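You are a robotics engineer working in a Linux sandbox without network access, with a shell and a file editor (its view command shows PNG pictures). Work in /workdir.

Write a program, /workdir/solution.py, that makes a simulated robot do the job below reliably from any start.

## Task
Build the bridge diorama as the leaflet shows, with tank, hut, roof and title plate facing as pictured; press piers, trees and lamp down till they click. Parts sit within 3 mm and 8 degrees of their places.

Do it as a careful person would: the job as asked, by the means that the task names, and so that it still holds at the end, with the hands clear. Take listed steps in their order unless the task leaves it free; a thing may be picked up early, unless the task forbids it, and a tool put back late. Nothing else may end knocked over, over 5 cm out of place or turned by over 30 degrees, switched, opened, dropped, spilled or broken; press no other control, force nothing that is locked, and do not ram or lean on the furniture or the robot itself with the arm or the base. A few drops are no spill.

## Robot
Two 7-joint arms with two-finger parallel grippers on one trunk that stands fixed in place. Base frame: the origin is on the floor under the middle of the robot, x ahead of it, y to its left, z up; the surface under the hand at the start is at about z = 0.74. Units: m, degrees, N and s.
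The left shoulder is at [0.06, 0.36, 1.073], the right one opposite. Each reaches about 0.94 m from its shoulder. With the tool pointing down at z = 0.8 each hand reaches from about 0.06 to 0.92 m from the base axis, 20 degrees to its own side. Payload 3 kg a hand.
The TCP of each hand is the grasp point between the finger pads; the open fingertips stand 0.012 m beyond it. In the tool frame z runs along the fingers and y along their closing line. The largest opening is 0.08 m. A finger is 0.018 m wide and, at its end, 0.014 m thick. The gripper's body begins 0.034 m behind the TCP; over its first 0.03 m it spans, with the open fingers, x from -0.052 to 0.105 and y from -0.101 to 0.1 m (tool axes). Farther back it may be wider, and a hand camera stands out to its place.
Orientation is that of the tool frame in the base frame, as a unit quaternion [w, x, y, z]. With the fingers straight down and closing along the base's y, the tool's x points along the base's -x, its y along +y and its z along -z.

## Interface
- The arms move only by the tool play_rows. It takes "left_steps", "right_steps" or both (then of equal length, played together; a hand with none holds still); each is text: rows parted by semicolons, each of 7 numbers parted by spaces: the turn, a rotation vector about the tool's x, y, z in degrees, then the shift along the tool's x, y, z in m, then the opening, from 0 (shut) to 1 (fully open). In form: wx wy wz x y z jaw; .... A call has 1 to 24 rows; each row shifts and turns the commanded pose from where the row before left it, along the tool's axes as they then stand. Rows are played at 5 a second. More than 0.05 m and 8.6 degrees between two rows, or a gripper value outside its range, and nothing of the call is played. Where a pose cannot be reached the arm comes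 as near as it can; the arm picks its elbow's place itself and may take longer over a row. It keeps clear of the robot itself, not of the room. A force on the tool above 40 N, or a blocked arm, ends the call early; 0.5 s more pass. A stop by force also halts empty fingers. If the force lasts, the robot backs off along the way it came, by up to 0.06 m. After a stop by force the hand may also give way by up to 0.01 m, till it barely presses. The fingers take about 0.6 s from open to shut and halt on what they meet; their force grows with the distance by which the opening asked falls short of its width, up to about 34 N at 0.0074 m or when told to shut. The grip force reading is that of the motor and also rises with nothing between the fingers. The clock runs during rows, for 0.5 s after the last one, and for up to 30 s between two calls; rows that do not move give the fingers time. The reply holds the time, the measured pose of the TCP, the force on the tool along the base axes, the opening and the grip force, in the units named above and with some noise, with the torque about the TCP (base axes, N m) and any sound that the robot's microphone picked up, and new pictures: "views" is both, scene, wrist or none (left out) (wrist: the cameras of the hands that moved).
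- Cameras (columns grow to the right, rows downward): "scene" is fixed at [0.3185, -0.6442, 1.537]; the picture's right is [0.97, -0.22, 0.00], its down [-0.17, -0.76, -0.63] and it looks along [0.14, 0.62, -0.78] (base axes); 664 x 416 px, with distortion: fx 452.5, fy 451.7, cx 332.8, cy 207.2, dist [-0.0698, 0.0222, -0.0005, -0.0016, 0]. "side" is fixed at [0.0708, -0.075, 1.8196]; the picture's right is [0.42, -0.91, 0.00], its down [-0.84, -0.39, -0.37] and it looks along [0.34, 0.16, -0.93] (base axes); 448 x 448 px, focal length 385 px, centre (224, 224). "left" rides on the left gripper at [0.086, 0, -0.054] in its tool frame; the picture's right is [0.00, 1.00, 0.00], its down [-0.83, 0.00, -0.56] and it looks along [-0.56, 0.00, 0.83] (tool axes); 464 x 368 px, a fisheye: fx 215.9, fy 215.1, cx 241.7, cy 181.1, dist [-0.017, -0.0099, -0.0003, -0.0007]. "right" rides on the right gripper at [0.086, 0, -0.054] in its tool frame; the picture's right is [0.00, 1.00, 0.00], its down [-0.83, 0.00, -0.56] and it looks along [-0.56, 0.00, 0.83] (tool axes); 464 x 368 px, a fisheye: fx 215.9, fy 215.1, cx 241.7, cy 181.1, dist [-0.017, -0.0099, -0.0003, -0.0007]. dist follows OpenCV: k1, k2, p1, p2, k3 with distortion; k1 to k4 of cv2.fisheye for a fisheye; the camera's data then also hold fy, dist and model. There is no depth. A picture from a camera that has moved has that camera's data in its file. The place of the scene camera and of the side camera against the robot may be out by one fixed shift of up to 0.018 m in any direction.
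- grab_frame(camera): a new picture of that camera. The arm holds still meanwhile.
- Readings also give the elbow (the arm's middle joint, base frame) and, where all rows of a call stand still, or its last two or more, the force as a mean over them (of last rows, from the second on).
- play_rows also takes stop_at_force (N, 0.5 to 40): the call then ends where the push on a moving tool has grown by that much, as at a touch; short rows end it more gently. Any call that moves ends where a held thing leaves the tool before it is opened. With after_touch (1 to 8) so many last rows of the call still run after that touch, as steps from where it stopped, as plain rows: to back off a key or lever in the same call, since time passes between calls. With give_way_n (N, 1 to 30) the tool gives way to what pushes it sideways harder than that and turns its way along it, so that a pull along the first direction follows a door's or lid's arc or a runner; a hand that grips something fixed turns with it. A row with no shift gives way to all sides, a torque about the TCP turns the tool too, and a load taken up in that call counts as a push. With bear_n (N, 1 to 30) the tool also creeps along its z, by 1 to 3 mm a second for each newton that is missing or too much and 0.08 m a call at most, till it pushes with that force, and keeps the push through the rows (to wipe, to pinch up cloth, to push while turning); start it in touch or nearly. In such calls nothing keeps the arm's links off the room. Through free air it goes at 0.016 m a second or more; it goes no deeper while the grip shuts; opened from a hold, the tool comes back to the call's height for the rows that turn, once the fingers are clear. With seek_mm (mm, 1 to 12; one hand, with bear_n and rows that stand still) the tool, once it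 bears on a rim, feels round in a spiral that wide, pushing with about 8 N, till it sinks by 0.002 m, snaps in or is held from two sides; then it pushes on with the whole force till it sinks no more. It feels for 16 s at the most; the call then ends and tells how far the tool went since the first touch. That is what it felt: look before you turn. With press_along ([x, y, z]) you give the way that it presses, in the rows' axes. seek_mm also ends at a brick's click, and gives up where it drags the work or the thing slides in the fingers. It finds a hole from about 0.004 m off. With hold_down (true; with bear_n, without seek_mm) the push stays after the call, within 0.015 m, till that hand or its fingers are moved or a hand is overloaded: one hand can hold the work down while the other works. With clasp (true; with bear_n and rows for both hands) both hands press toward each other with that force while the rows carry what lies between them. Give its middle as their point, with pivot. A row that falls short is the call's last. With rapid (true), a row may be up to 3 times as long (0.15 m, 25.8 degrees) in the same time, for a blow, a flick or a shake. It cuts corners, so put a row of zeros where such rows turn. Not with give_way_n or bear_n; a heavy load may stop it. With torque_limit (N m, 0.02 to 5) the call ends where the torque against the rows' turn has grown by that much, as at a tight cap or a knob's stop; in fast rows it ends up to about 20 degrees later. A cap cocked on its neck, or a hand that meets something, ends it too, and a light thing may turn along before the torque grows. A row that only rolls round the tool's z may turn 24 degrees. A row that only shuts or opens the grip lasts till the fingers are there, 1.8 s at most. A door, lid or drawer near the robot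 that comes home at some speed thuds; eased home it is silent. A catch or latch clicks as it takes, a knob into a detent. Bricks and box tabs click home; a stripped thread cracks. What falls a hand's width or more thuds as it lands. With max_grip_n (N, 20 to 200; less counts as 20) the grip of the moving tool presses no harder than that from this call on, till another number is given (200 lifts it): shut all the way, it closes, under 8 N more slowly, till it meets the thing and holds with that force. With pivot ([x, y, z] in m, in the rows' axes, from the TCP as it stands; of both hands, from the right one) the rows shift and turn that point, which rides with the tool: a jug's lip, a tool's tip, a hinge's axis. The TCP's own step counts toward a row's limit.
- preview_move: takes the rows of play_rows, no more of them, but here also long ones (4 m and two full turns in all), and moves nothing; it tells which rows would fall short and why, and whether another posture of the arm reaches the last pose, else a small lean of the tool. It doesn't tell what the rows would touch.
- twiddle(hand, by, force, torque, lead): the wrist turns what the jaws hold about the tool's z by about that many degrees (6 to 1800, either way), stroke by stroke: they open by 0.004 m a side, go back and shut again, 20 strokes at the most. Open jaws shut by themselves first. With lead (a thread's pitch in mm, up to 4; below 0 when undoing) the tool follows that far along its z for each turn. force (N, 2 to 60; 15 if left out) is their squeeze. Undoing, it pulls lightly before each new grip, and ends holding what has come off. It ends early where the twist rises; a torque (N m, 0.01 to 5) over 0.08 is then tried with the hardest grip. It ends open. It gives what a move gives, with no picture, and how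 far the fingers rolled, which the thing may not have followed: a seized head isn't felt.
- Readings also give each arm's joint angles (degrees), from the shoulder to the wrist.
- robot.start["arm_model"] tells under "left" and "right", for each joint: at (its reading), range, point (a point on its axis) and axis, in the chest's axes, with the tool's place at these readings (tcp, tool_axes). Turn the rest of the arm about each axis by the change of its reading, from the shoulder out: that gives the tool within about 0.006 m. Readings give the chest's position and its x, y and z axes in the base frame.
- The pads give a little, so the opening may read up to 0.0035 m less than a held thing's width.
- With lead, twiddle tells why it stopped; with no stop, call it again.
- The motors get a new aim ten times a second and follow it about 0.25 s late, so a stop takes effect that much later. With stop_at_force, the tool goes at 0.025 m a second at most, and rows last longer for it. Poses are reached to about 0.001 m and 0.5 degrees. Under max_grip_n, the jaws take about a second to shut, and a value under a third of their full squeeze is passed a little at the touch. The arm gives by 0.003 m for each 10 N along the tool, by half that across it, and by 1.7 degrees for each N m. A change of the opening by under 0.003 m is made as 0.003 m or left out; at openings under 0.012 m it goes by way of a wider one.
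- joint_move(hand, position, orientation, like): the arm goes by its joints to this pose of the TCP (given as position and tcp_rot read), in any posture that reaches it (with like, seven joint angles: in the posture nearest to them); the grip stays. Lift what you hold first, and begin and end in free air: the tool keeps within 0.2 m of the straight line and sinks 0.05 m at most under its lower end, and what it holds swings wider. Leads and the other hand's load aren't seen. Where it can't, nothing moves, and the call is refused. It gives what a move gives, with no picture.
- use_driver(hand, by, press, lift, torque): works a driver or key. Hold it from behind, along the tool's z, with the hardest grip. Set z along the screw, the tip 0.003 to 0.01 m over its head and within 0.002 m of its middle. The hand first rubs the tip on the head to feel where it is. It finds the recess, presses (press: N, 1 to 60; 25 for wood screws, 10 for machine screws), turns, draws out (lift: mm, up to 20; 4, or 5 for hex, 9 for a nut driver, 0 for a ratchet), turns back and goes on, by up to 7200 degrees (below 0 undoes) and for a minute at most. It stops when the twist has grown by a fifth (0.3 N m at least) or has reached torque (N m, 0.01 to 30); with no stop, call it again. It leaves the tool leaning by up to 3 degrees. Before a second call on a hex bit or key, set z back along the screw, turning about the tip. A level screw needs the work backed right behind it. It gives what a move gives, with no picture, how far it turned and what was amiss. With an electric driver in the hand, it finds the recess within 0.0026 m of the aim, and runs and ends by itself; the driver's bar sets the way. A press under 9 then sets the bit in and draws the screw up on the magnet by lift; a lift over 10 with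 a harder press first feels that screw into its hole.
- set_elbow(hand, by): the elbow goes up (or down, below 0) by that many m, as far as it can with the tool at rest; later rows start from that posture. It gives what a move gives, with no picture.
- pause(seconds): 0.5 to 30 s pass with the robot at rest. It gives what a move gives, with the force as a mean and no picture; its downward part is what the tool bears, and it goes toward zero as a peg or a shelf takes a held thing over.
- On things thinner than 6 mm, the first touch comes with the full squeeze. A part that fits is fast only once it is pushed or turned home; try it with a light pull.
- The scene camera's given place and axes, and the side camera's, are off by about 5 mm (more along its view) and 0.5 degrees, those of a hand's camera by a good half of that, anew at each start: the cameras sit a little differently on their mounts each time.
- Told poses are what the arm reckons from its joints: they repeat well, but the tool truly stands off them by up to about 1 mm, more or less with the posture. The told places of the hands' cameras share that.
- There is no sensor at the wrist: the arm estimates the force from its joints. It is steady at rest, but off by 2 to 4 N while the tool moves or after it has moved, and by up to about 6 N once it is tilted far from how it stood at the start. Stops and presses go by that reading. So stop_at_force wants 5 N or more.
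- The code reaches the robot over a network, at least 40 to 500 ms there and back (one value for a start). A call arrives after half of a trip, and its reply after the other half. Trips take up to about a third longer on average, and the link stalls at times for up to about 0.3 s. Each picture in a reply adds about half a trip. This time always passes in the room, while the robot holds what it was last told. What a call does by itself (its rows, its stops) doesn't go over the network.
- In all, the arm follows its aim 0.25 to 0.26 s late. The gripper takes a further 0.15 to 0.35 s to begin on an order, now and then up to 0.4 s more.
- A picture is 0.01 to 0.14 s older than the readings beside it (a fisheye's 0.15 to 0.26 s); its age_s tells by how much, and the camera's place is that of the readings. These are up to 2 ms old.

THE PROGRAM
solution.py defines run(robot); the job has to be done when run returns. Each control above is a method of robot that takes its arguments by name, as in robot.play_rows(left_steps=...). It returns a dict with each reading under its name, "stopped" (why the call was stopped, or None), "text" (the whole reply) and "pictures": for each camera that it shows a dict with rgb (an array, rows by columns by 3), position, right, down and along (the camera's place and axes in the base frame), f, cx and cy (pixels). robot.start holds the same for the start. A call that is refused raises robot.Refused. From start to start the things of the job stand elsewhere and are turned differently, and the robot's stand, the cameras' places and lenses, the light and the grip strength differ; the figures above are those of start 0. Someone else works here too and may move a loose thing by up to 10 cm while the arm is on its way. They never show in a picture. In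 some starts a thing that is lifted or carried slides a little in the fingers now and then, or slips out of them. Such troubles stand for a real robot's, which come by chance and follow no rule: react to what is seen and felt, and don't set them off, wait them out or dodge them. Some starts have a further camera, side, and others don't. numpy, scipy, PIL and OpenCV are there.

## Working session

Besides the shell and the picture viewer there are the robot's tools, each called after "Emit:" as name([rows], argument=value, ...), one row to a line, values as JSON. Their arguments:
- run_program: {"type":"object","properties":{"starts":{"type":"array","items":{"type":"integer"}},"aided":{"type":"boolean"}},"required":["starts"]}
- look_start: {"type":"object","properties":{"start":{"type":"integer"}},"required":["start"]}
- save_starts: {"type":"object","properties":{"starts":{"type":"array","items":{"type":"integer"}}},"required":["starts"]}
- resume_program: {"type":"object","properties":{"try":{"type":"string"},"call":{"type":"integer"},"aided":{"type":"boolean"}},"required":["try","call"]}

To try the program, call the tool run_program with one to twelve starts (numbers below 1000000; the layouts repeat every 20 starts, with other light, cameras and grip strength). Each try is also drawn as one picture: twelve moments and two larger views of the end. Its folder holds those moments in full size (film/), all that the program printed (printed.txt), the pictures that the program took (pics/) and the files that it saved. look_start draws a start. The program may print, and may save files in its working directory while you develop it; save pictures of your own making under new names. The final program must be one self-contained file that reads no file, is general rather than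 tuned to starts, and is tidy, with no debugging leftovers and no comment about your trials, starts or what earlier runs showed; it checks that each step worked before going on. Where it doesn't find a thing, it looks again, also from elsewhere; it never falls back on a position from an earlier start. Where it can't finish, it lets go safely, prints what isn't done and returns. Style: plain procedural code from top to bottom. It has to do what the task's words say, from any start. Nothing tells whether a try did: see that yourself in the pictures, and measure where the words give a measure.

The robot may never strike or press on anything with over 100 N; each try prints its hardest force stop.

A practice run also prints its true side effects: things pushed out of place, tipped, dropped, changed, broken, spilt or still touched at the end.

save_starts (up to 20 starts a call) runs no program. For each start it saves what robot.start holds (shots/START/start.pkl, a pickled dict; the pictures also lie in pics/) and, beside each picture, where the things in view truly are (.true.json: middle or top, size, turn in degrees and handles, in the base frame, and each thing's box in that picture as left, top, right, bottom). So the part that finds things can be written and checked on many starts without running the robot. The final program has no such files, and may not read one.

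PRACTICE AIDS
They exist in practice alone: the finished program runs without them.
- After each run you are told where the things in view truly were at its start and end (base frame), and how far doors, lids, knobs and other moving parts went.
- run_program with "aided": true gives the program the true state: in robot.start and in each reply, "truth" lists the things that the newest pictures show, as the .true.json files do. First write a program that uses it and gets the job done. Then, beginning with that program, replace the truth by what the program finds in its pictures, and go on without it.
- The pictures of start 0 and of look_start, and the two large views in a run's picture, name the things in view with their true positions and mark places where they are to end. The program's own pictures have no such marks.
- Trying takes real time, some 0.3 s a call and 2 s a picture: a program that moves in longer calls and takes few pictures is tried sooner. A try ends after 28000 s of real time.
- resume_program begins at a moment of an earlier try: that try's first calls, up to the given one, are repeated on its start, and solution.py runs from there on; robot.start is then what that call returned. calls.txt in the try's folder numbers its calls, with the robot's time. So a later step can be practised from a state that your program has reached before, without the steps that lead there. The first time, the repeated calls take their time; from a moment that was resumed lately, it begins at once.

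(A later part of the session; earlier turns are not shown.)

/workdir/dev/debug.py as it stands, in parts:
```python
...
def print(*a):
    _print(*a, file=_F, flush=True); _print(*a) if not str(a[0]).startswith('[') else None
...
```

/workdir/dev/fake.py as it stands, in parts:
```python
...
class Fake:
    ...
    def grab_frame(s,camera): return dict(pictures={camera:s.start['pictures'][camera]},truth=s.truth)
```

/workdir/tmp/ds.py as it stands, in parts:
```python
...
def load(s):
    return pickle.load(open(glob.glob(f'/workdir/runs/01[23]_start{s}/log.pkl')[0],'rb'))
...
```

```bash
cd /workdir; head -3 runs/035_start116/calls.txt; awk '$2>370' runs/035_start116/calls.txt | awk '{printf "%s %s %s | ", $1,$2,substr($4,1,5)}'; echo; cat runs/035_start116/pics/$(ls runs/035_start116/pics | grep json | sort -n | tail -1); cat mont.py; cat > tmp/seq.py <<'EOF'
import sys,glob,json,cv2,numpy as np,re
run,t0,t1=sys.argv[1],float(sys.argv[2]),float(sys.argv[3]); cols=int(sys.argv[4]) if len(sys.argv)>4 else 4
grabs=[(int(l.split()[0]),float(l.split()[1])) for l in open(f'runs/{run}/calls.txt') if 'grab_frame' in l]
fs=sorted([f for f in glob.glob(f'runs/{run}/pics/*.png') if not f.split('/')[-1].startswith('000')],key=lambda f:int(f.split('/')[-1].split('_')[0]))
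assert len(fs)==len(grabs),(len(fs),len(grabs)); T=[]
for f,(c,t) in zip(fs,grabs):
    if t0<=t<=t1:
        p=json.load(open(f[:-4]+'.json')); print(c,t,f.split('/')[-1],np.round(p['position'],3),np.round(p['along'],2))
        im=cv2.imread(f)[:310,20:]; im=(255*(im/255)**.75).astype(np.uint8); cv2.putText(im,f"{c} {t:.0f}s {f.split('_')[-1][0]}",(4,18),0,.6,(0,255,255),2); T.append(im)
T+=[T[0]*0]*(-len(T)%cols); cv2.imwrite('tmp/seq.png',np.vstack([np.hstack(T[i:i+cols]) for i in range(0,len(T),cols)]))
EOF
python3 tmp/seq.py 035_start116 380 560
```

```text
1 1.0 s play_rows
2 1.9 s play_rows
3 4.9 s joint_move
244 371.4 play_ | 245 374.5 joint | 246 376.9 joint | 247 378.1 play_ | 248 378.9 play_ | 249 378.9 grab_ | 250 381.4 play_ | 251 383.3 play_ | 252 385.1 play_ | 253 386.7 play_ | 254 389.3 joint | 255 390.8 play_ | 256 390.9 grab_ | 257 394.4 play_ | 258 395.1 play_ | 259 395.2 grab_ | 260 396.6 play_ | 261 398.9 play_ | 262 400.1 play_ | 263 401.7 play_ | 264 402.4 play_ | 265 402.5 grab_ | 266 405.4 joint | 267 406.1 play_ | 268 406.2 grab_ | 269 408.4 joint | 270 410.2 joint | 271 411.0 play_ | 272 411.1 grab_ | 273 439.4 joint | 274 442.6 joint | 275 445.1 joint | 276 446.7 play_ | 277 447.5 play_ | 278 447.6 grab_ | 279 449.9 play_ | 280 451.9 play_ | 281 453.6 play_ | 282 455.2 play_ | 283 457.0 joint | 284 458.4 joint | 285 459.2 play_ | 286 459.2 grab_ | 287 460.4 play_ | 288 462.0 play_ | 289 463.3 play_ | 290 464.5 play_ | 291 465.9 play_ | 292 467.1 joint | 293 467.9 play_ | 294 468.0 grab_ | 295 470.1 joint | 296 470.9 play_ | 297 471.0 grab_ | 298 473.4 joint | 299 474.1 play_ | 300 474.2 grab_ | 301 476.7 joint | 302 477.5 play_ | 303 477.5 grab_ | 304 485.5 joint | 305 486.7 play_ | 306 487.4 play_ | 307 487.5 grab_ | 308 490.1 play_ | 309 492.1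 play_ | 310 493.8 play_ | 311 495.4 play_ | 312 496.6 joint | 313 499.3 joint | 314 501.9 joint | 315 502.6 play_ | 316 502.7 grab_ | 317 507.3 play_ | 318 508.1 play_ | 319 508.1 grab_ | 320 510.6 play_ | 321 513.3 play_ | 322 514.5 play_ | 323 515.9 play_ | 324 516.6 play_ | 325 516.7 grab_ | 326 521.1 joint | 327 524.3 joint | 328 526.7 joint | 329 527.5 play_ | 330 527.5 grab_ | 331 529.5 joint | 332 530.3 play_ | 333 530.4 grab_ | 334 532.6 joint | 335 534.3 play_ | 336 534.4 grab_ | 337 536.5 joint | 338 537.3 play_ | 339 537.4 grab_ | 340 539.4 joint | 341 540.9 joint | 342 541.7 play_ | 343 541.8 grab_ | 344 544.0 joint | 345 544.7 play_ | 346 544.8 grab_ | 347 546.3 joint | 348 547.1 play_ | 349 547.2 grab_ | 350 549.4 joint | 351 550.1 play_ | 352 550.2 grab_ | 353 555.2 joint | 354 556.0 play_ | 355 556.1 grab_ | 356 558.3 joint | 357 559.1 play_ | 358 559.1 grab_ | 359 561.5 joint | 360 562.2 play_ | 361 562.3 grab_ | 362 564.9 joint | 363 565.7 play_ | 364 565.7 grab_ | 365 598.1 joint | 
{"position": [0.4185, 0.1349, 0.954], "right": [0.8675, -0.4974, -0.004], "down": [-0.3881, -0.6819, 0.62], "along": [-0.311, -0.5364, -0.7846], "f": 215.9, "cx": 241.7, "cy": 181.1, "fy": 215.1, "dist": [-0.017, -0.0099, -0.0003, -0.0007], "model": "fisheye", "age_s": 0.194}import sys,cv2,numpy as np
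def mont(files,out,cols,scale=1.0):
    ims=[cv2.imread(f) if isinstance(f,str) else f for f in files]
    ims=[cv2.resize(i,None,fx=scale,fy=scale,interpolation=cv2.INTER_CUBIC if scale>1 else cv2.INTER_AREA) if scale!=1 else i for i in ims]
    h=max(i.shape[0] for i in ims);w=max(i.shape[1] for i in ims)
    rows=(len(ims)+cols-1)//cols
    M=np.zeros((rows*h,cols*w,3),np.uint8)
    for k,i in enumerate(ims):
        M[k//cols*h:k//cols*h+i.shape[0],k%cols*w:k%cols*w+i.shape[1]]=i
    cv2.imwrite(out,M)
if __name__=='__main__':
    mont(sys.argv[4:],sys.argv[1],int(sys.argv[2]),float(sys.argv[3]))
256 390.9 292_left.png [0.379 0.128 0.912] [-0.   -0.56 -0.83]
259 395.2 295_left.png [0.378 0.127 0.856] [-0.   -0.57 -0.82]
265 402.5 301_left.png [0.379 0.127 0.912] [-0.   -0.56 -0.83]
268 406.2 304_left.png [0.465 0.072 0.932] [-0.39 -0.14 -0.91]
272 411.1 309_left.png [ 0.437 -0.063  0.91 ] [-0.39  0.67 -0.64]
278 447.6 316_right.png [ 0.176 -0.048  0.877] [ 0.42  0.37 -0.83]
286 459.2 324_right.png [ 0.507 -0.266  0.877] [ 0.53  0.19 -0.83]
294 468.0 333_right.png [ 0.499 -0.241  0.955] [ 0.58  0.21 -0.79]
297 471.0 336_right.png [ 0.59  -0.32   0.954] [ 0.07  0.4  -0.91]
300 474.2 339_right.png [ 0.704 -0.28   0.954] [-0.32  0.27 -0.91]
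303 477.5 342_right.png [ 0.726 -0.161  0.954] [-0.58 -0.21 -0.79]
307 487.5 346_right.png [ 0.709 -0.173  0.882] [-0.5  -0.25 -0.83]
316 502.7 356_right.png [ 0.377 -0.037  0.924] [ 0.    0.56 -0.83]
319 508.1 359_right.png [ 0.377 -0.037  0.868] [ 0.    0.56 -0.83]
325 516.7 366_right.png [ 0.378 -0.037  0.919] [-0.    0.56 -0.83]
330 527.5 371_left.png [0.372 0.419 1.201] [ 0.07 -0.   -1.  ]
333 530.4 374_left.png [0.625 0.42  1.128] [ 0.41 -0.   -0.91]
336 534.4 377_left.png [0.624 0.099 1.128] [ 0.41  0.   -0.91]
339 537.4 380_left.png [0.372 0.1   1.2  ] [ 0.08 -0.   -1.  ]
343 541.8 384_right.png [ 0.371 -0.421  1.15 ] [ 0.07  0.   -1.  ]
346 544.8 388_right.png [ 0.624 -0.42   1.128] [ 0.41 -0.   -0.91]
349 547.2 391_right.png [ 0.624 -0.101  1.128] [ 0.41  0.   -0.91]
352 550.2 394_right.png [ 0.372 -0.101  1.199] [ 0.07  0.   -1.  ]
355 556.1 397_right.png [ 0.296 -0.073  0.954] [ 0.21  0.36 -0.91]
358 559.1 400_right.png [ 0.418 -0.074  0.954] [-0.21  0.36 -0.91]
```

View /workdir/tmp/seq.png

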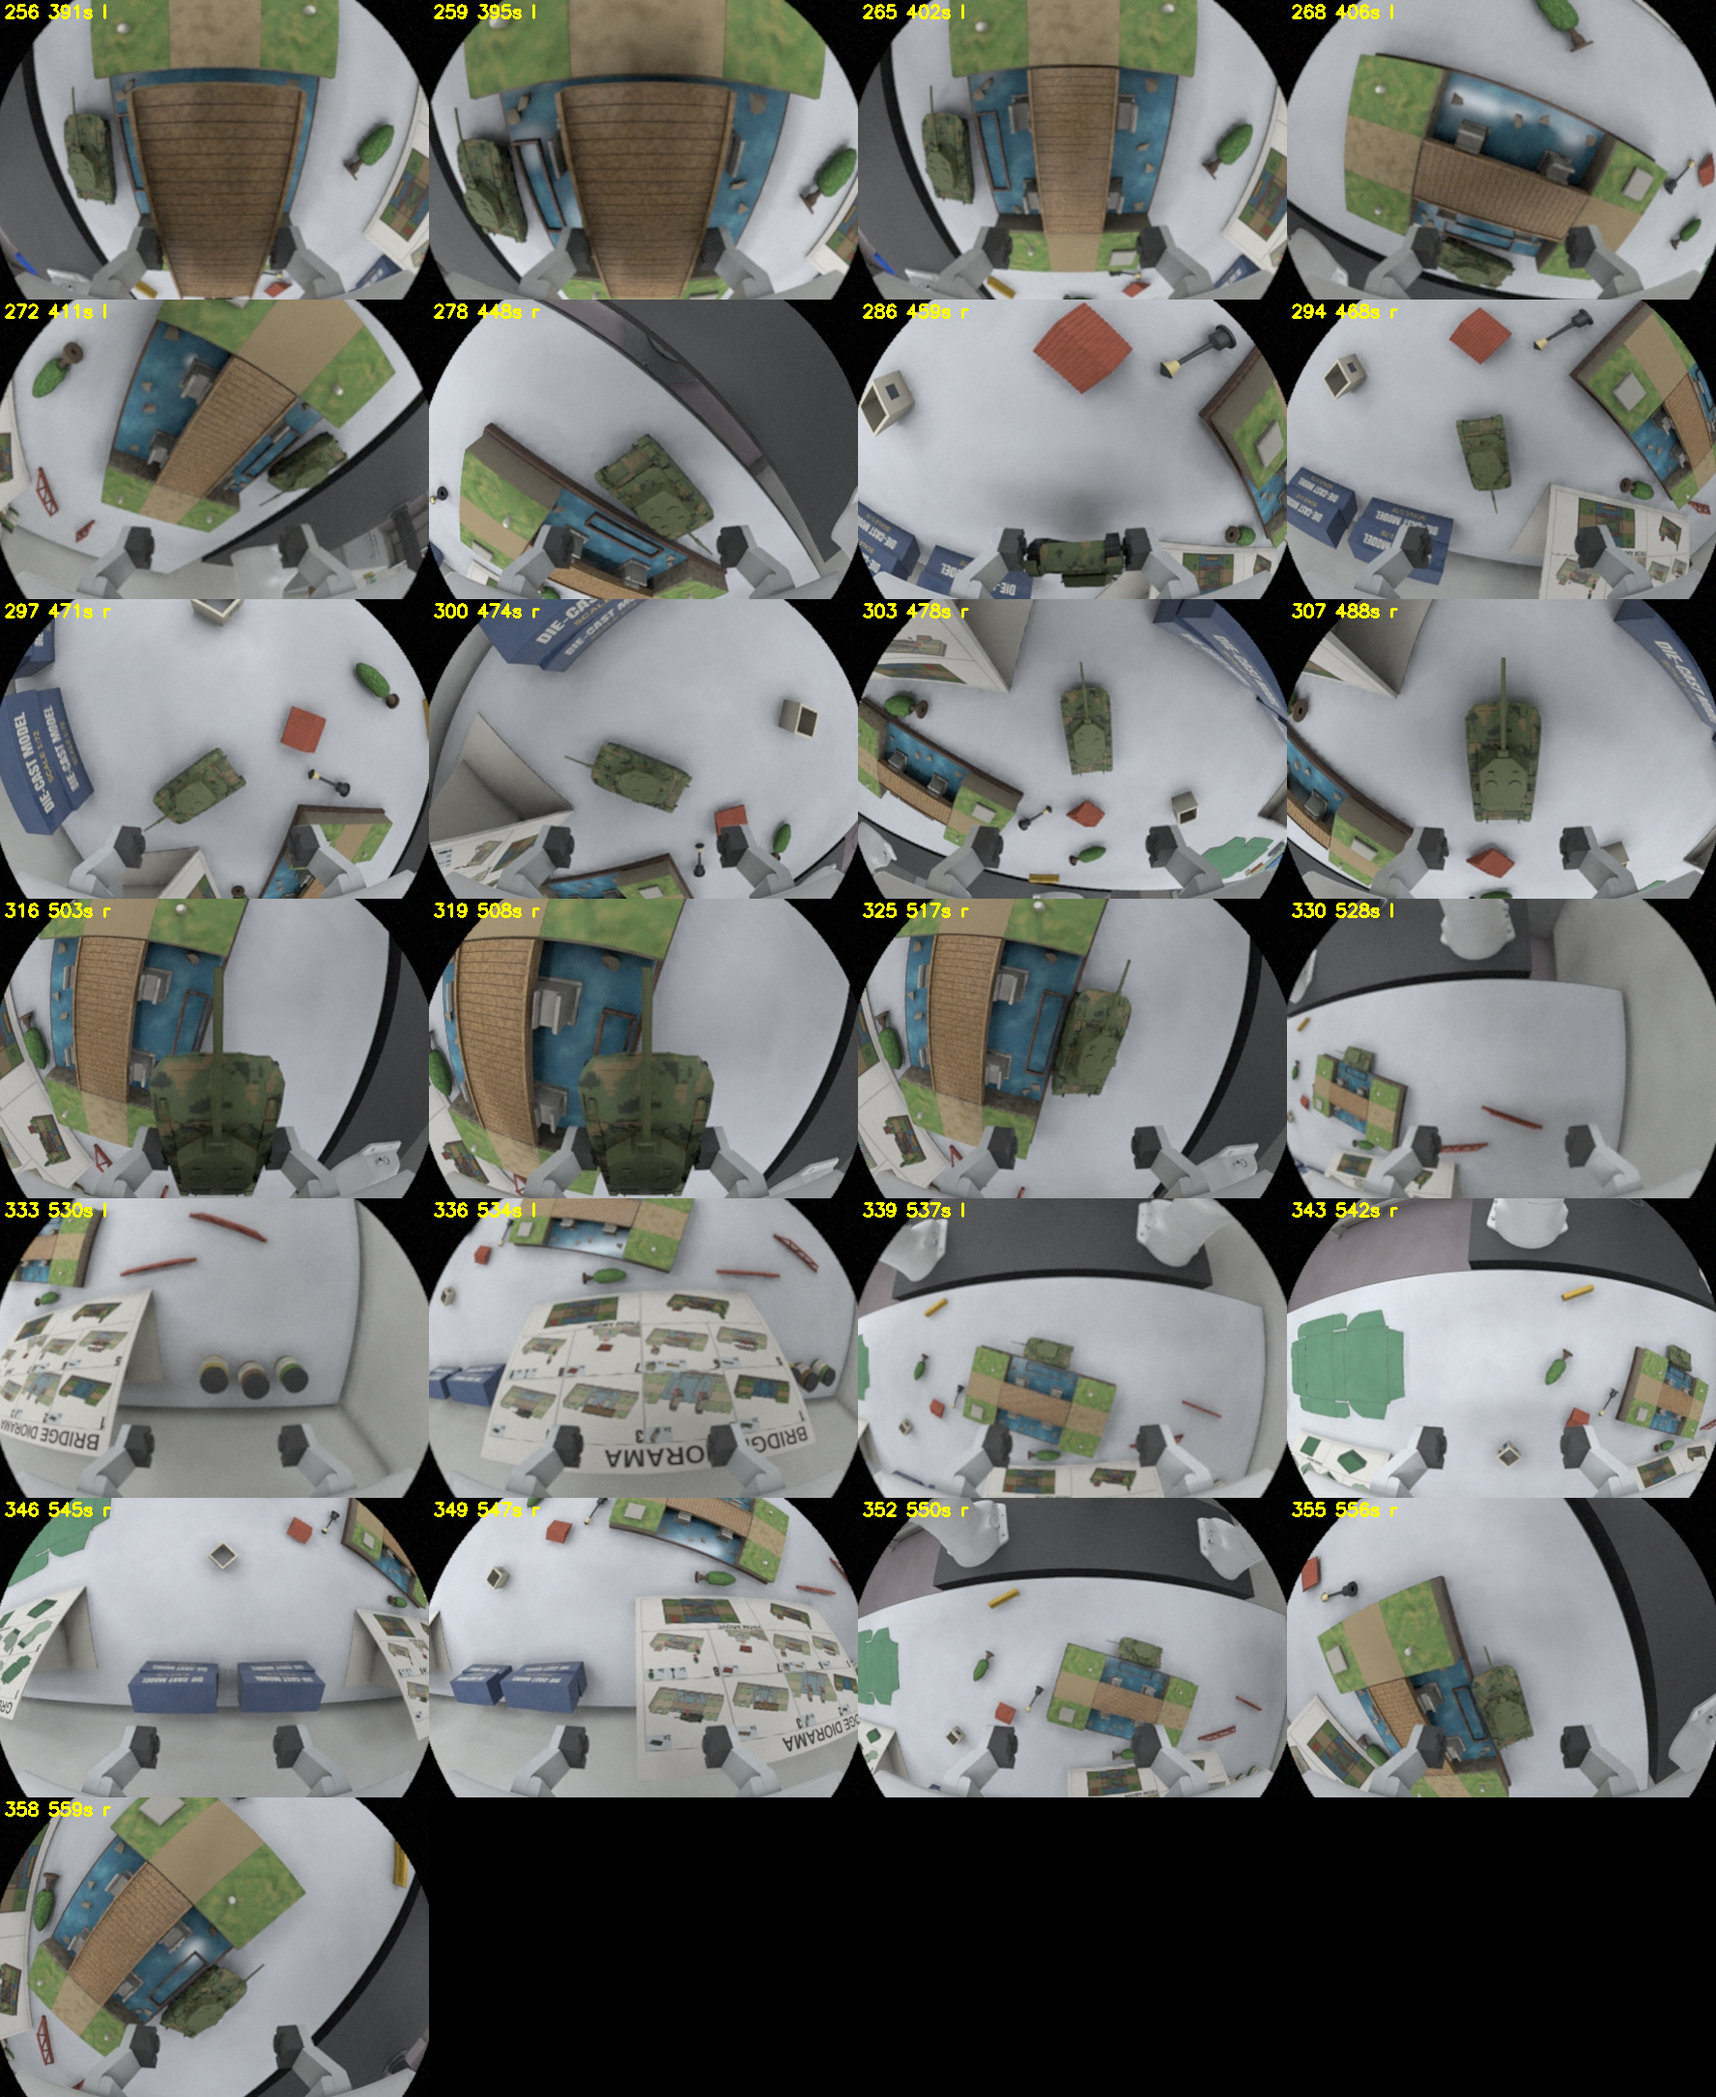

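```bash
cd /workdir; cat > solution.py <<'EOF'
def run(robot):
    s = robot.start
    print(s["text"][:1200])
    for c in ("scene", "right"):
        robot.grab_frame(camera=c)
EOF
python3 - <<'EOF'
import json,glob,numpy as np
run='035_start113'
calls=[l.split() for l in open(f'/workdir/runs/{run}/calls.txt')]
fs=sorted([f for f in glob.glob(f'/workdir/runs/{run}/pics/*.json') if not f.split('/')[-1].startswith('000')],key=lambda f:int(f.split('/')[-1].split('_')[0]))
i=0;line=''
for c in calls:
    if c[3]=='grab_frame':
        p=json.load(open(fs[i])); h=fs[i].split('_')[-1][0]; i+=1
        if 825<float(c[1])<1260: print(line,'|',c[0],c[1],h,np.round(p['position'],2),np.round(p['along'],1))
        line=''
    else: line+=c[3][0]
EOF
```

```text
jp | 526 826.9 l [0.37 0.1  1.2 ] [ 0.1 -0.  -1. ]
jjjp | 531 835.0 r [ 0.37 -0.42  1.2 ] [ 0.1 -0.  -1. ]
jp | 534 838.1 r [ 0.63 -0.42  1.13] [ 0.4 -0.  -0.9]
jp | 537 840.6 r [ 0.62 -0.1   1.13] [ 0.4 -0.  -0.9]
jp | 540 843.8 r [ 0.37 -0.1   1.2 ] [ 0.1  0.  -1. ]
jp | 543 847.2 r [ 0.17 -0.06  0.95] [ 0.1  0.4 -0.9]
jp | 546 850.3 r [ 0.28 -0.01  0.95] [-0.3  0.3 -0.9]
jp | 549 853.5 r [0.3  0.1  0.95] [-0.4 -0.1 -0.9]
jp | 552 857.0 r [0.21 0.22 0.93] [-0.1 -0.6 -0.8]
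jjp | 556 866.7 l [0.65 0.59 0.93] [ 0.8 -0.  -0.6]
jp | 559 869.2 l [0.58 0.59 0.99] [ 0.8  0.  -0.6]
jp | 562 872.5 l [0.72 0.74 1.03] [ 0.2 -0.4 -0.9]
jjjp | 567 883.1 l [ 0.31 -0.09  0.93] [-0.6  0.5 -0.6]
jp | 570 885.8 l [ 0.16 -0.14  0.93] [ 0.1  0.8 -0.6]
jjp | 574 890.5 l [0.31 0.12 0.93] [-0.6 -0.5 -0.6]
jjp | 578 896.0 l [0.13 0.12 0.96] [ 0.2 -0.4 -0.9]
jp | 581 904.0 l [0.59 0.44 0.99] [ 0.7  0.3 -0.6]
jjp | 585 908.4 l [0.67 0.62 1.03] [ 0.3 -0.3 -0.9]
jjp | 589 916.7 l [0.54 0.05 0.93] [-0.3 -0.5 -0.8]
jp | 592 919.6 l [ 0.58 -0.09  0.96] [-0.4  0.  -0.9]
jjp | 596 925.4 l [ 0.37 -0.01  0.96] [ 0.3 -0.3 -0.9]
jp | 599 928.7 l [ 0.35 -0.13  0.96] [ 0.4  0.1 -0.9]
jp | 602 935.0 l [0.39 0.12 0.96] [ 0.3  0.5 -0.8]
jjp | 606 939.9 l [0.34 0.26 0.96] [ 0.4 -0.1 -0.9]
jp | 609 943.4 l [0.47 0.34 0.96] [-0.1 -0.4 -0.9]
jjp | 613 948.2 l [0.57 0.22 0.96] [-0.4  0.  -0.9]
jjp | 617 956.7 l [0.37 0.42 1.2 ] [ 0.1 -0.  -1. ]
jp | 620 959.7 l [0.62 0.42 1.13] [ 0.4  0.  -0.9]
jp | 623 962.1 l [0.62 0.1  1.13] [ 0.4  0.  -0.9]
jp | 626 965.4 l [0.37 0.1  1.2 ] [ 0.1  0.  -1. ]
jjjp | 631 974.0 r [ 0.37 -0.42  1.2 ] [ 0.1 -0.  -1. ]
jp | 634 977.0 r [ 0.62 -0.42  1.13] [ 0.4  0.  -0.9]
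jp | 637 979.4 r [ 0.62 -0.1   1.13] [ 0.4 -0.  -0.9]
jp | 640 982.6 r [ 0.37 -0.1   1.2 ] [ 0.1  0.  -1. ]
jp | 643 986.0 r [ 0.17 -0.06  0.95] [ 0.1  0.4 -0.9]
jp | 646 989.1 r [ 0.28 -0.02  0.95] [-0.3  0.3 -0.9]
jp | 649 992.4 r [0.3  0.1  0.95] [-0.4 -0.1 -0.9]
jp | 652 995.9 r [0.21 0.21 0.93] [-0.1 -0.6 -0.8]
jp | 655 1001.4 r [0.26 0.15 0.93] [-0.3 -0.5 -0.8]
jp | 658 1004.3 r [ 0.33 -0.04  0.93] [-0.7  0.3 -0.6]
jjp | 662 1009.8 r [ 0.17 -0.1   0.95] [ 0.1  0.4 -0.9]
jp | 665 1013.3 r [0.07 0.01 0.96] [ 0.4 -0.  -0.9]
jjp | 669 1024.8 l [0.64 0.59 0.93] [ 0.8 -0.  -0.6]
jp | 672 1027.4 l [0.58 0.59 0.99] [ 0.8 -0.  -0.6]
jjp | 676 1032.0 l [0.72 0.45 1.03] [ 0.2  0.4 -0.9]
jjjjp | 682 1045.5 l [0.31 0.   0.93] [-0.6  0.5 -0.6]
jp | 685 1048.2 l [0.33 0.16 0.93] [-0.7 -0.3 -0.6]
jjp | 689 1055.5 r [ 0.13 -0.    0.95] [ 0.2  0.4 -0.9]
jp | 692 1059.1 r [0.07 0.14 0.96] [ 0.4 -0.1 -0.9]
jp | 695 1067.4 r [0.34 0.02 0.93] [ 0.5 -0.4 -0.8]
jp | 698 1071.0 r [ 0.35 -0.13  0.96] [ 0.6  0.2 -0.8]
jp | 701 1074.2 r [ 0.45 -0.2   0.95] [ 0.1  0.4 -0.9]
jp | 704 1077.4 r [ 0.56 -0.16  0.95] [-0.3  0.3 -0.9]
jp | 707 1082.2 r [0.48 0.07 0.93] [-0.1  0.8 -0.6]
jp | 710 1085.0 r [0.56 0.18 0.95] [-0.4  0.1 -0.9]
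jp | 713 1088.4 r [0.54 0.3  0.95] [-0.3 -0.3 -0.9]
jjjp | 718 1096.6 r [0.34 0.18 0.95] [ 0.4  0.1 -0.9]
jjjp | 723 1108.5 l [0.37 0.42 1.2 ] [ 0.1 -0.  -1. ]
jp | 726 1113.0 l [0.62 0.42 1.13] [ 0.4  0.  -0.9]
jp | 729 1117.0 l [0.62 0.1  1.13] [ 0.4  0.  -0.9]
jp | 732 1120.2 l [0.37 0.1  1.2 ] [ 0.1 -0.  -1. ]
jjp | 736 1125.2 r [ 0.37 -0.42  1.15] [ 0.1 -0.  -1. ]
jp | 739 1128.3 r [ 0.62 -0.42  1.13] [ 0.4 -0.  -0.9]
jp | 742 1130.8 r [ 0.62 -0.1   1.13] [ 0.4 -0.  -0.9]
jp | 745 1134.0 r [ 0.37 -0.1   1.2 ] [ 0.1  0.  -1. ]
jjp | 749 1140.9 l [0.65 0.59 0.93] [ 0.8 -0.  -0.6]
jp | 752 1143.6 l [0.58 0.59 0.99] [ 0.8 -0.  -0.6]
jjp | 756 1148.3 l [0.72 0.45 1.03] [ 0.2  0.4 -0.9]
jjp | 760 1156.3 l [0.59 0.44 0.99] [ 0.6  0.2 -0.8]
jjp | 764 1160.9 l [0.67 0.62 1.03] [ 0.3 -0.3 -0.9]
jjjpp | 770 1174.8 l [ 0.31 -0.22  0.93] [-0.6 -0.5 -0.6]
jp | 773 1177.1 l [ 0.35 -0.18  0.99] [-0.6 -0.5 -0.6]
jjjjp | 779 1188.7 r [ 0.39 -0.4   0.99] [-0.7  0.3 -0.6]
jp | 782 1194.2 r [ 0.39 -0.49  0.99] [-0.7  0.3 -0.6]
jjp | 786 1201.8 l [ 0.35 -0.28  0.99] [-0.6 -0.5 -0.6]
jp | 789 1208.6 l [0.59 0.02 0.93] [-0.5 -0.4 -0.8]
jp | 792 1211.8 l [ 0.58 -0.13  0.96] [-0.4  0.1 -0.9]
jjp | 796 1217.6 l [0.39 0.05 0.93] [ 0.4 -0.7 -0.6]
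jp | 799 1221.0 l [ 0.35 -0.09  0.96] [ 0.4  0.  -0.9]
jp | 802 1226.3 l [0.33 0.22 0.96] [ 0.4  0.  -0.9]
jp | 805 1229.4 l [0.39 0.32 0.96] [ 0.2 -0.4 -0.9]
jp | 808 1233.1 l [0.54 0.3  0.96] [-0.3 -0.3 -0.9]
jjp | 812 1238.1 l [0.57 0.12 0.93] [-0.6  0.5 -0.6]
jjjp | 817 1248.8 l [0.37 0.42 1.2 ] [ 0.1  0.  -1. ]
jp | 820 1251.9 l [0.62 0.42 1.13] [ 0.4  0.  -0.9]
jp | 823 1254.6 l [0.62 0.1  1.13] [ 0.4  0.  -0.9]
jp | 826 1257.7 l [0.37 0.1  1.2 ] [ 0.1  0.  -1. ]
```

Emit:
resume_program(try="035_start116", call=282, aided=true)

```text
start 116: the program ran to its end; ended at 456 s after 2 calls; force stops 0; side effects: dio tank is still touched; picture: runs/036_start116/film.png
truly, at the start (base frame, m): diorama base middle [0.411, 0.1, 0.765], turned -90.0 degrees; bridge truss middle [0.583, 0.314, 0.757], turned -84.0 degrees; bridge truss middle [0.508, 0.445, 0.757], turned -110.0 degrees; bridge deck middle [0.384, 0.406, 0.745], turned 100.0 degrees; guard hut middle [0.573, -0.407, 0.757], turned -47.0 degrees; hut roof middle [0.504, -0.261, 0.751], turned -114.0 degrees; title plate middle [0.235, -0.261, 0.749], turned 114.0 degrees; forest green model middle [0.252, 0.05, 0.757], turned 81.0 degrees; bridge pier middle [0.258, 0.267, 0.75], turned 64.0 degrees; model tree middle [0.552, 0.051, 0.753], turned -128.0 degrees; bridge pier middle [0.277, 0.397, 0.75], turned -130.0 degrees; model tree middle [0.395, -0.312, 0.753], turned 146.0 degrees; model street lamp middle [0.47, -0.191, 0.748], turned -31.0 degrees; blue retail carton middle [0.806, -0.303, 0.815], turned -92.0 degrees; diorama leaflet middle [0.724, 0.098, 0.873], turned -90.0 degrees; blue retail carton middle [0.806, -0.3, 0.765], turned -88.0 degrees
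truly, at the end (base frame, m): diorama base middle [0.391, 0.04, 0.765], turned -91.0 degrees; bridge truss middle [0.583, 0.314, 0.757], turned -84.0 degrees; bridge truss middle [0.508, 0.445, 0.757], turned -110.0 degrees; bridge deck middle [0.391, 0.039, 0.78], turned 89.0 degrees; guard hut middle [0.573, -0.407, 0.757], turned -47.0 degrees; hut roof middle [0.504, -0.261, 0.751], turned -114.0 degrees; title plate middle [0.235, -0.261, 0.749], turned 114.0 degrees; forest green model middle [0.279, 0.052, 0.796], turned 51.0 degrees; bridge pier middle [0.392, 0.08, 0.767], turned -91.0 degrees; model tree middle [0.552, 0.051, 0.753], turned -128.0 degrees; bridge pier middle [0.391, 0.0, 0.767], turned -91.0 degrees; model tree middle [0.395, -0.312, 0.753], turned 146.0 degrees; model street lamp middle [0.47, -0.191, 0.748], turned -31.0 degrees
truly, parts that move: green gift box lid flap turns from 90 (shut) to 0 (open) degrees: 0 at the start, 0 to 0 on the way, 0 at the end
time: 455.2
left_position: [0.4984, 0.4944, 1.2401]
left_tcp_rot: [0.034, 0.875, 0.444, 0.191]
left_contact_force: [-0.2, 1.3, 0.5]
left_moment: [-0.23, -0.1, 0.01]
left_finger_gap: 0.0683
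left_grasp_force: 0.1
left_joint angles: [-14.7, -31.4, -1.9, 131.7, -1.4, 57.3, -142.2]
left_elbow: [-0.0321, 0.3391, 1.386]
right_position: [0.242, 0.0084, 0.8236]
right_tcp_rot: [-0.001, -0.345, 0.939, 0.001]
right_contact_force: [0.2, 0.2, -1.2]
right_moment: [0.02, -0.09, -0.05]
right_finger_gap: 0.0511
right_grasp_force: 36.1
right_joint angles: [45.8, 9.2, 16.2, 153.8, -7.8, 17.4, 28.8]
right_elbow: [0.1329, -0.2519, 1.3719]
right joints allow a turn about the tool's z of: [100.0, -280.0]
chest position: [0.0001, 0.0001, 1.073]
chest axes: [[1.0, 0.0, 0.0], [0.0, 1.0, -0.0001], [0.0, 0.0001, 1.0]]
```

```bash
cd /workdir; ls; cat mk.sh; wc -l src/*; cat src/00_head* src/10_geometry*
```

```text
__pycache__
dev
mk.sh
mont.py
pics
runs
shots
solution.py
src
src_bak1
src_bak2
src_bak3
src_bak4
src_bak5
src_bak6
start0
tmp
tools_truth.py
#!/bin/bash
cd /workdir
case "$1" in final) cat src/*.py;; drops) cat src/*.py dev/debug.py dev/drops.py;; *) cat src/*.py dev/debug.py;; esac > solution.py
python3 -m py_compile solution.py && python3 -m pyflakes solution.py 2>/dev/null | head
    26 src/00_head.py
   124 src/10_geometry.py
   124 src/20_models.py
    99 src/30_camera.py
   100 src/32_fit.py
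   371 src/34_find.py
   275 src/40_arm.py
   259 src/45_look.py
   362 src/50_plan.py
   238 src/60_handle.py
   146 src/70_job.py
  2124 total
"""Builds the bridge diorama with two arms and their hand cameras."""
import math
from itertools import product
from types import SimpleNamespace as Record

import cv2
import numpy as np
from scipy import ndimage
from scipy.sparse.csgraph import dijkstra
from scipy.spatial import ConvexHull, cKDTree
from scipy.spatial.transform import Rotation

MM = 0.001
FAR = 9.0
TABLE = 0.74
WORKSPACE = 1.02
HANDS = ("left", "right")
SIDE = {"left": 1, "right": -1}
DOWN = np.diag([-1.0, 1.0, -1.0, 1.0])

world = Record()
arms = {}


class Trouble(Exception):
    """A step did not go as planned."""

# ---------------------------------------------------------------- geometry

def unit(v):
    v = np.asarray(v, float)
    return v / np.linalg.norm(v, axis=-1, keepdims=True)


def frame(position=(0, 0, 0), axes=np.eye(3)):
    T = np.eye(4)
    T[:3, :3], T[:3, 3] = axes, position
    return T


def shift(x=0, y=0, z=0):
    """A translation, given in mm."""
    return frame(np.array([x, y, z]) * MM)


def turn(axis, degrees):
    vector = np.eye(3)["xyz".index(axis)] * math.radians(degrees)
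    return frame(axes=cv2.Rodrigues(vector)[0])


def twist(v):
    """The small motion with shift v[:3] and rotation vector v[3:]."""
    return frame(v[:3], cv2.Rodrigues(np.array(v[3:6], float))[0])


def inv(T):
    return frame(-T[:3, :3].T @ T[:3, 3], T[:3, :3].T)


def apply(T, points):
    return np.asarray(points) @ T[:3, :3].T + T[:3, 3]


def rotvec(T):
    skew = (T[..., (2, 0, 1), (1, 2, 0)] - T[..., (1, 2, 0), (2, 0, 1)]) / 2 + 1e-12
    sine = np.linalg.norm(skew, axis=-1, keepdims=True) + 1e-30
    return skew / sine * np.arctan2(sine, (T[..., (0, 1, 2), (0, 1, 2)].sum(-1, keepdims=True) - 1) / 2)


def apart(A, B):
    """Distance in mm and angle in degrees between two poses."""
    D = inv(A) @ B
    return np.linalg.norm(D[:3, 3]) / MM, math.degrees(np.linalg.norm(rotvec(D)))


def on_table(x, y, yaw=0):
    return frame((x, y, TABLE)) @ turn("z", yaw)


def box(x0, x1, y0, y1, z0, z1):
    return [(x, y, z) for x in (x0, x1) for y in (y0, y1) for z in (z0, z1)]


def prism(axis, start, end, outline):
    """A convex outline drawn out along one axis."""
    return [np.insert(corner, "xyz".index(axis), at) for at in (start, end)
            for corner in np.array(outline, float)]


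def lathe(outline, x=0, y=0, sides=16):
    """A convex outline of (radius, height) turned about an upright axis."""
    return [(x + r * math.cos(a), y + r * math.sin(a), z) for r, z in outline
            for a in np.arange(sides) * 2 * math.pi / sides]


def make_shape(solids, spacing=4):
    """Planes, edges and surface points of a union of convex (material, corners in mm)."""
    planes, first, edges, corners, skin = [], [], [], [], []
    for _, points in solids:
        points = np.array(points, float) * MM
        hull = ConvexHull(points)
        alike = np.abs(hull.equations[:, None] - hull.equations).max(2) < 1e-5
        kept, face = np.unique(alike.argmax(1), return_inverse=True)
        face, known = face + len(planes), sum(map(len, corners))
        for i, triangle in enumerate(hull.simplices):
            edges += [(*(np.delete(triangle, j) + known), face[i], face[other])
                      for j, other in enumerate(hull.neighbors[i]) if face[i] < face[other]]
            a, b, c = points[triangle]
            n = int(np.ptp(points[triangle], axis=0).max() / (spacing * MM)) + 2
            s, t = np.tril_indices(n + 1)
            skin.append(a + np.outer(s - t, b - a) / n + np.outer(t, c - a) / n)
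        first.append(len(planes))
        planes += list(hull.equations[kept])
        corners.append(points)
    skin = np.concatenate(skin)
    skin = skin[np.unique(np.round(skin / (0.7 * spacing * MM)), axis=0, return_index=True)[1]]
    planes, vertices = np.array(planes), np.concatenate(corners)
    owner = np.repeat(np.arange(len(first)), np.diff(first + [len(planes)]))
    materials = [solids[i][0].split()[0 if up > 0.9 else -1] for i, up in zip(owner, planes[:, 2])]
    return Record(normals=planes[:, :3], offsets=planes[:, 3], first=np.array(first), owner=owner,
                  edges=np.array(edges), vertices=vertices, solids=corners, skin=skin,
                  materials=np.array([MATERIALS.index(name) for name in materials]),
                  middle=(vertices.min(0) + vertices.max(0)) / 2,
                  radius=np.linalg.norm(np.ptp(vertices, axis=0)) / 2)


def stable_attitudes(shape):
    """The attitudes in which a shape lies still on a table."""
    planes = np.unique(ConvexHull(shape.vertices).equations.round(5), axis=0)
    depths = -(planes[:, :3] @ shape.skin.mean(0) + planes[:, 3])
    steady = (depths / np.maximum(planes[:, :3] @ planes[:, :3].T, 1e-6)).min(1) > depths - 1e-6
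    return [frame(axes=Rotation.align_vectors((0, 0, -1), normal)[0].as_matrix()) for normal in planes[steady, :3]]


def outside(shape, points):
    """How far each point lies outside each solid of a shape, at least."""
    return np.maximum.reduceat(points @ shape.normals.T + shape.offsets, shape.first, axis=1)


def cast(shape, origin, directions):
    """Range and face of the first hit of each ray on a shape; FAR and -1 for a miss."""
    slope = directions @ shape.normals.T
    slope[np.abs(slope) < 1e-9] = 1e-9
    crossing = -(shape.normals @ origin + shape.offsets) / slope
    entries = np.where(slope < 0, crossing, -FAR)
    enter = np.maximum.reduceat(entries, shape.first, axis=1)
    leave = np.minimum.reduceat(np.where(slope > 0, crossing, FAR), shape.first, axis=1)
    enter = np.where((enter < leave) & (enter > 0), enter, FAR)
    face = np.where(shape.owner == enter.argmin(1)[:, None], entries, -FAR).argmax(1)
    return enter.min(1), np.where(enter.min(1) < FAR, face, -1)
```

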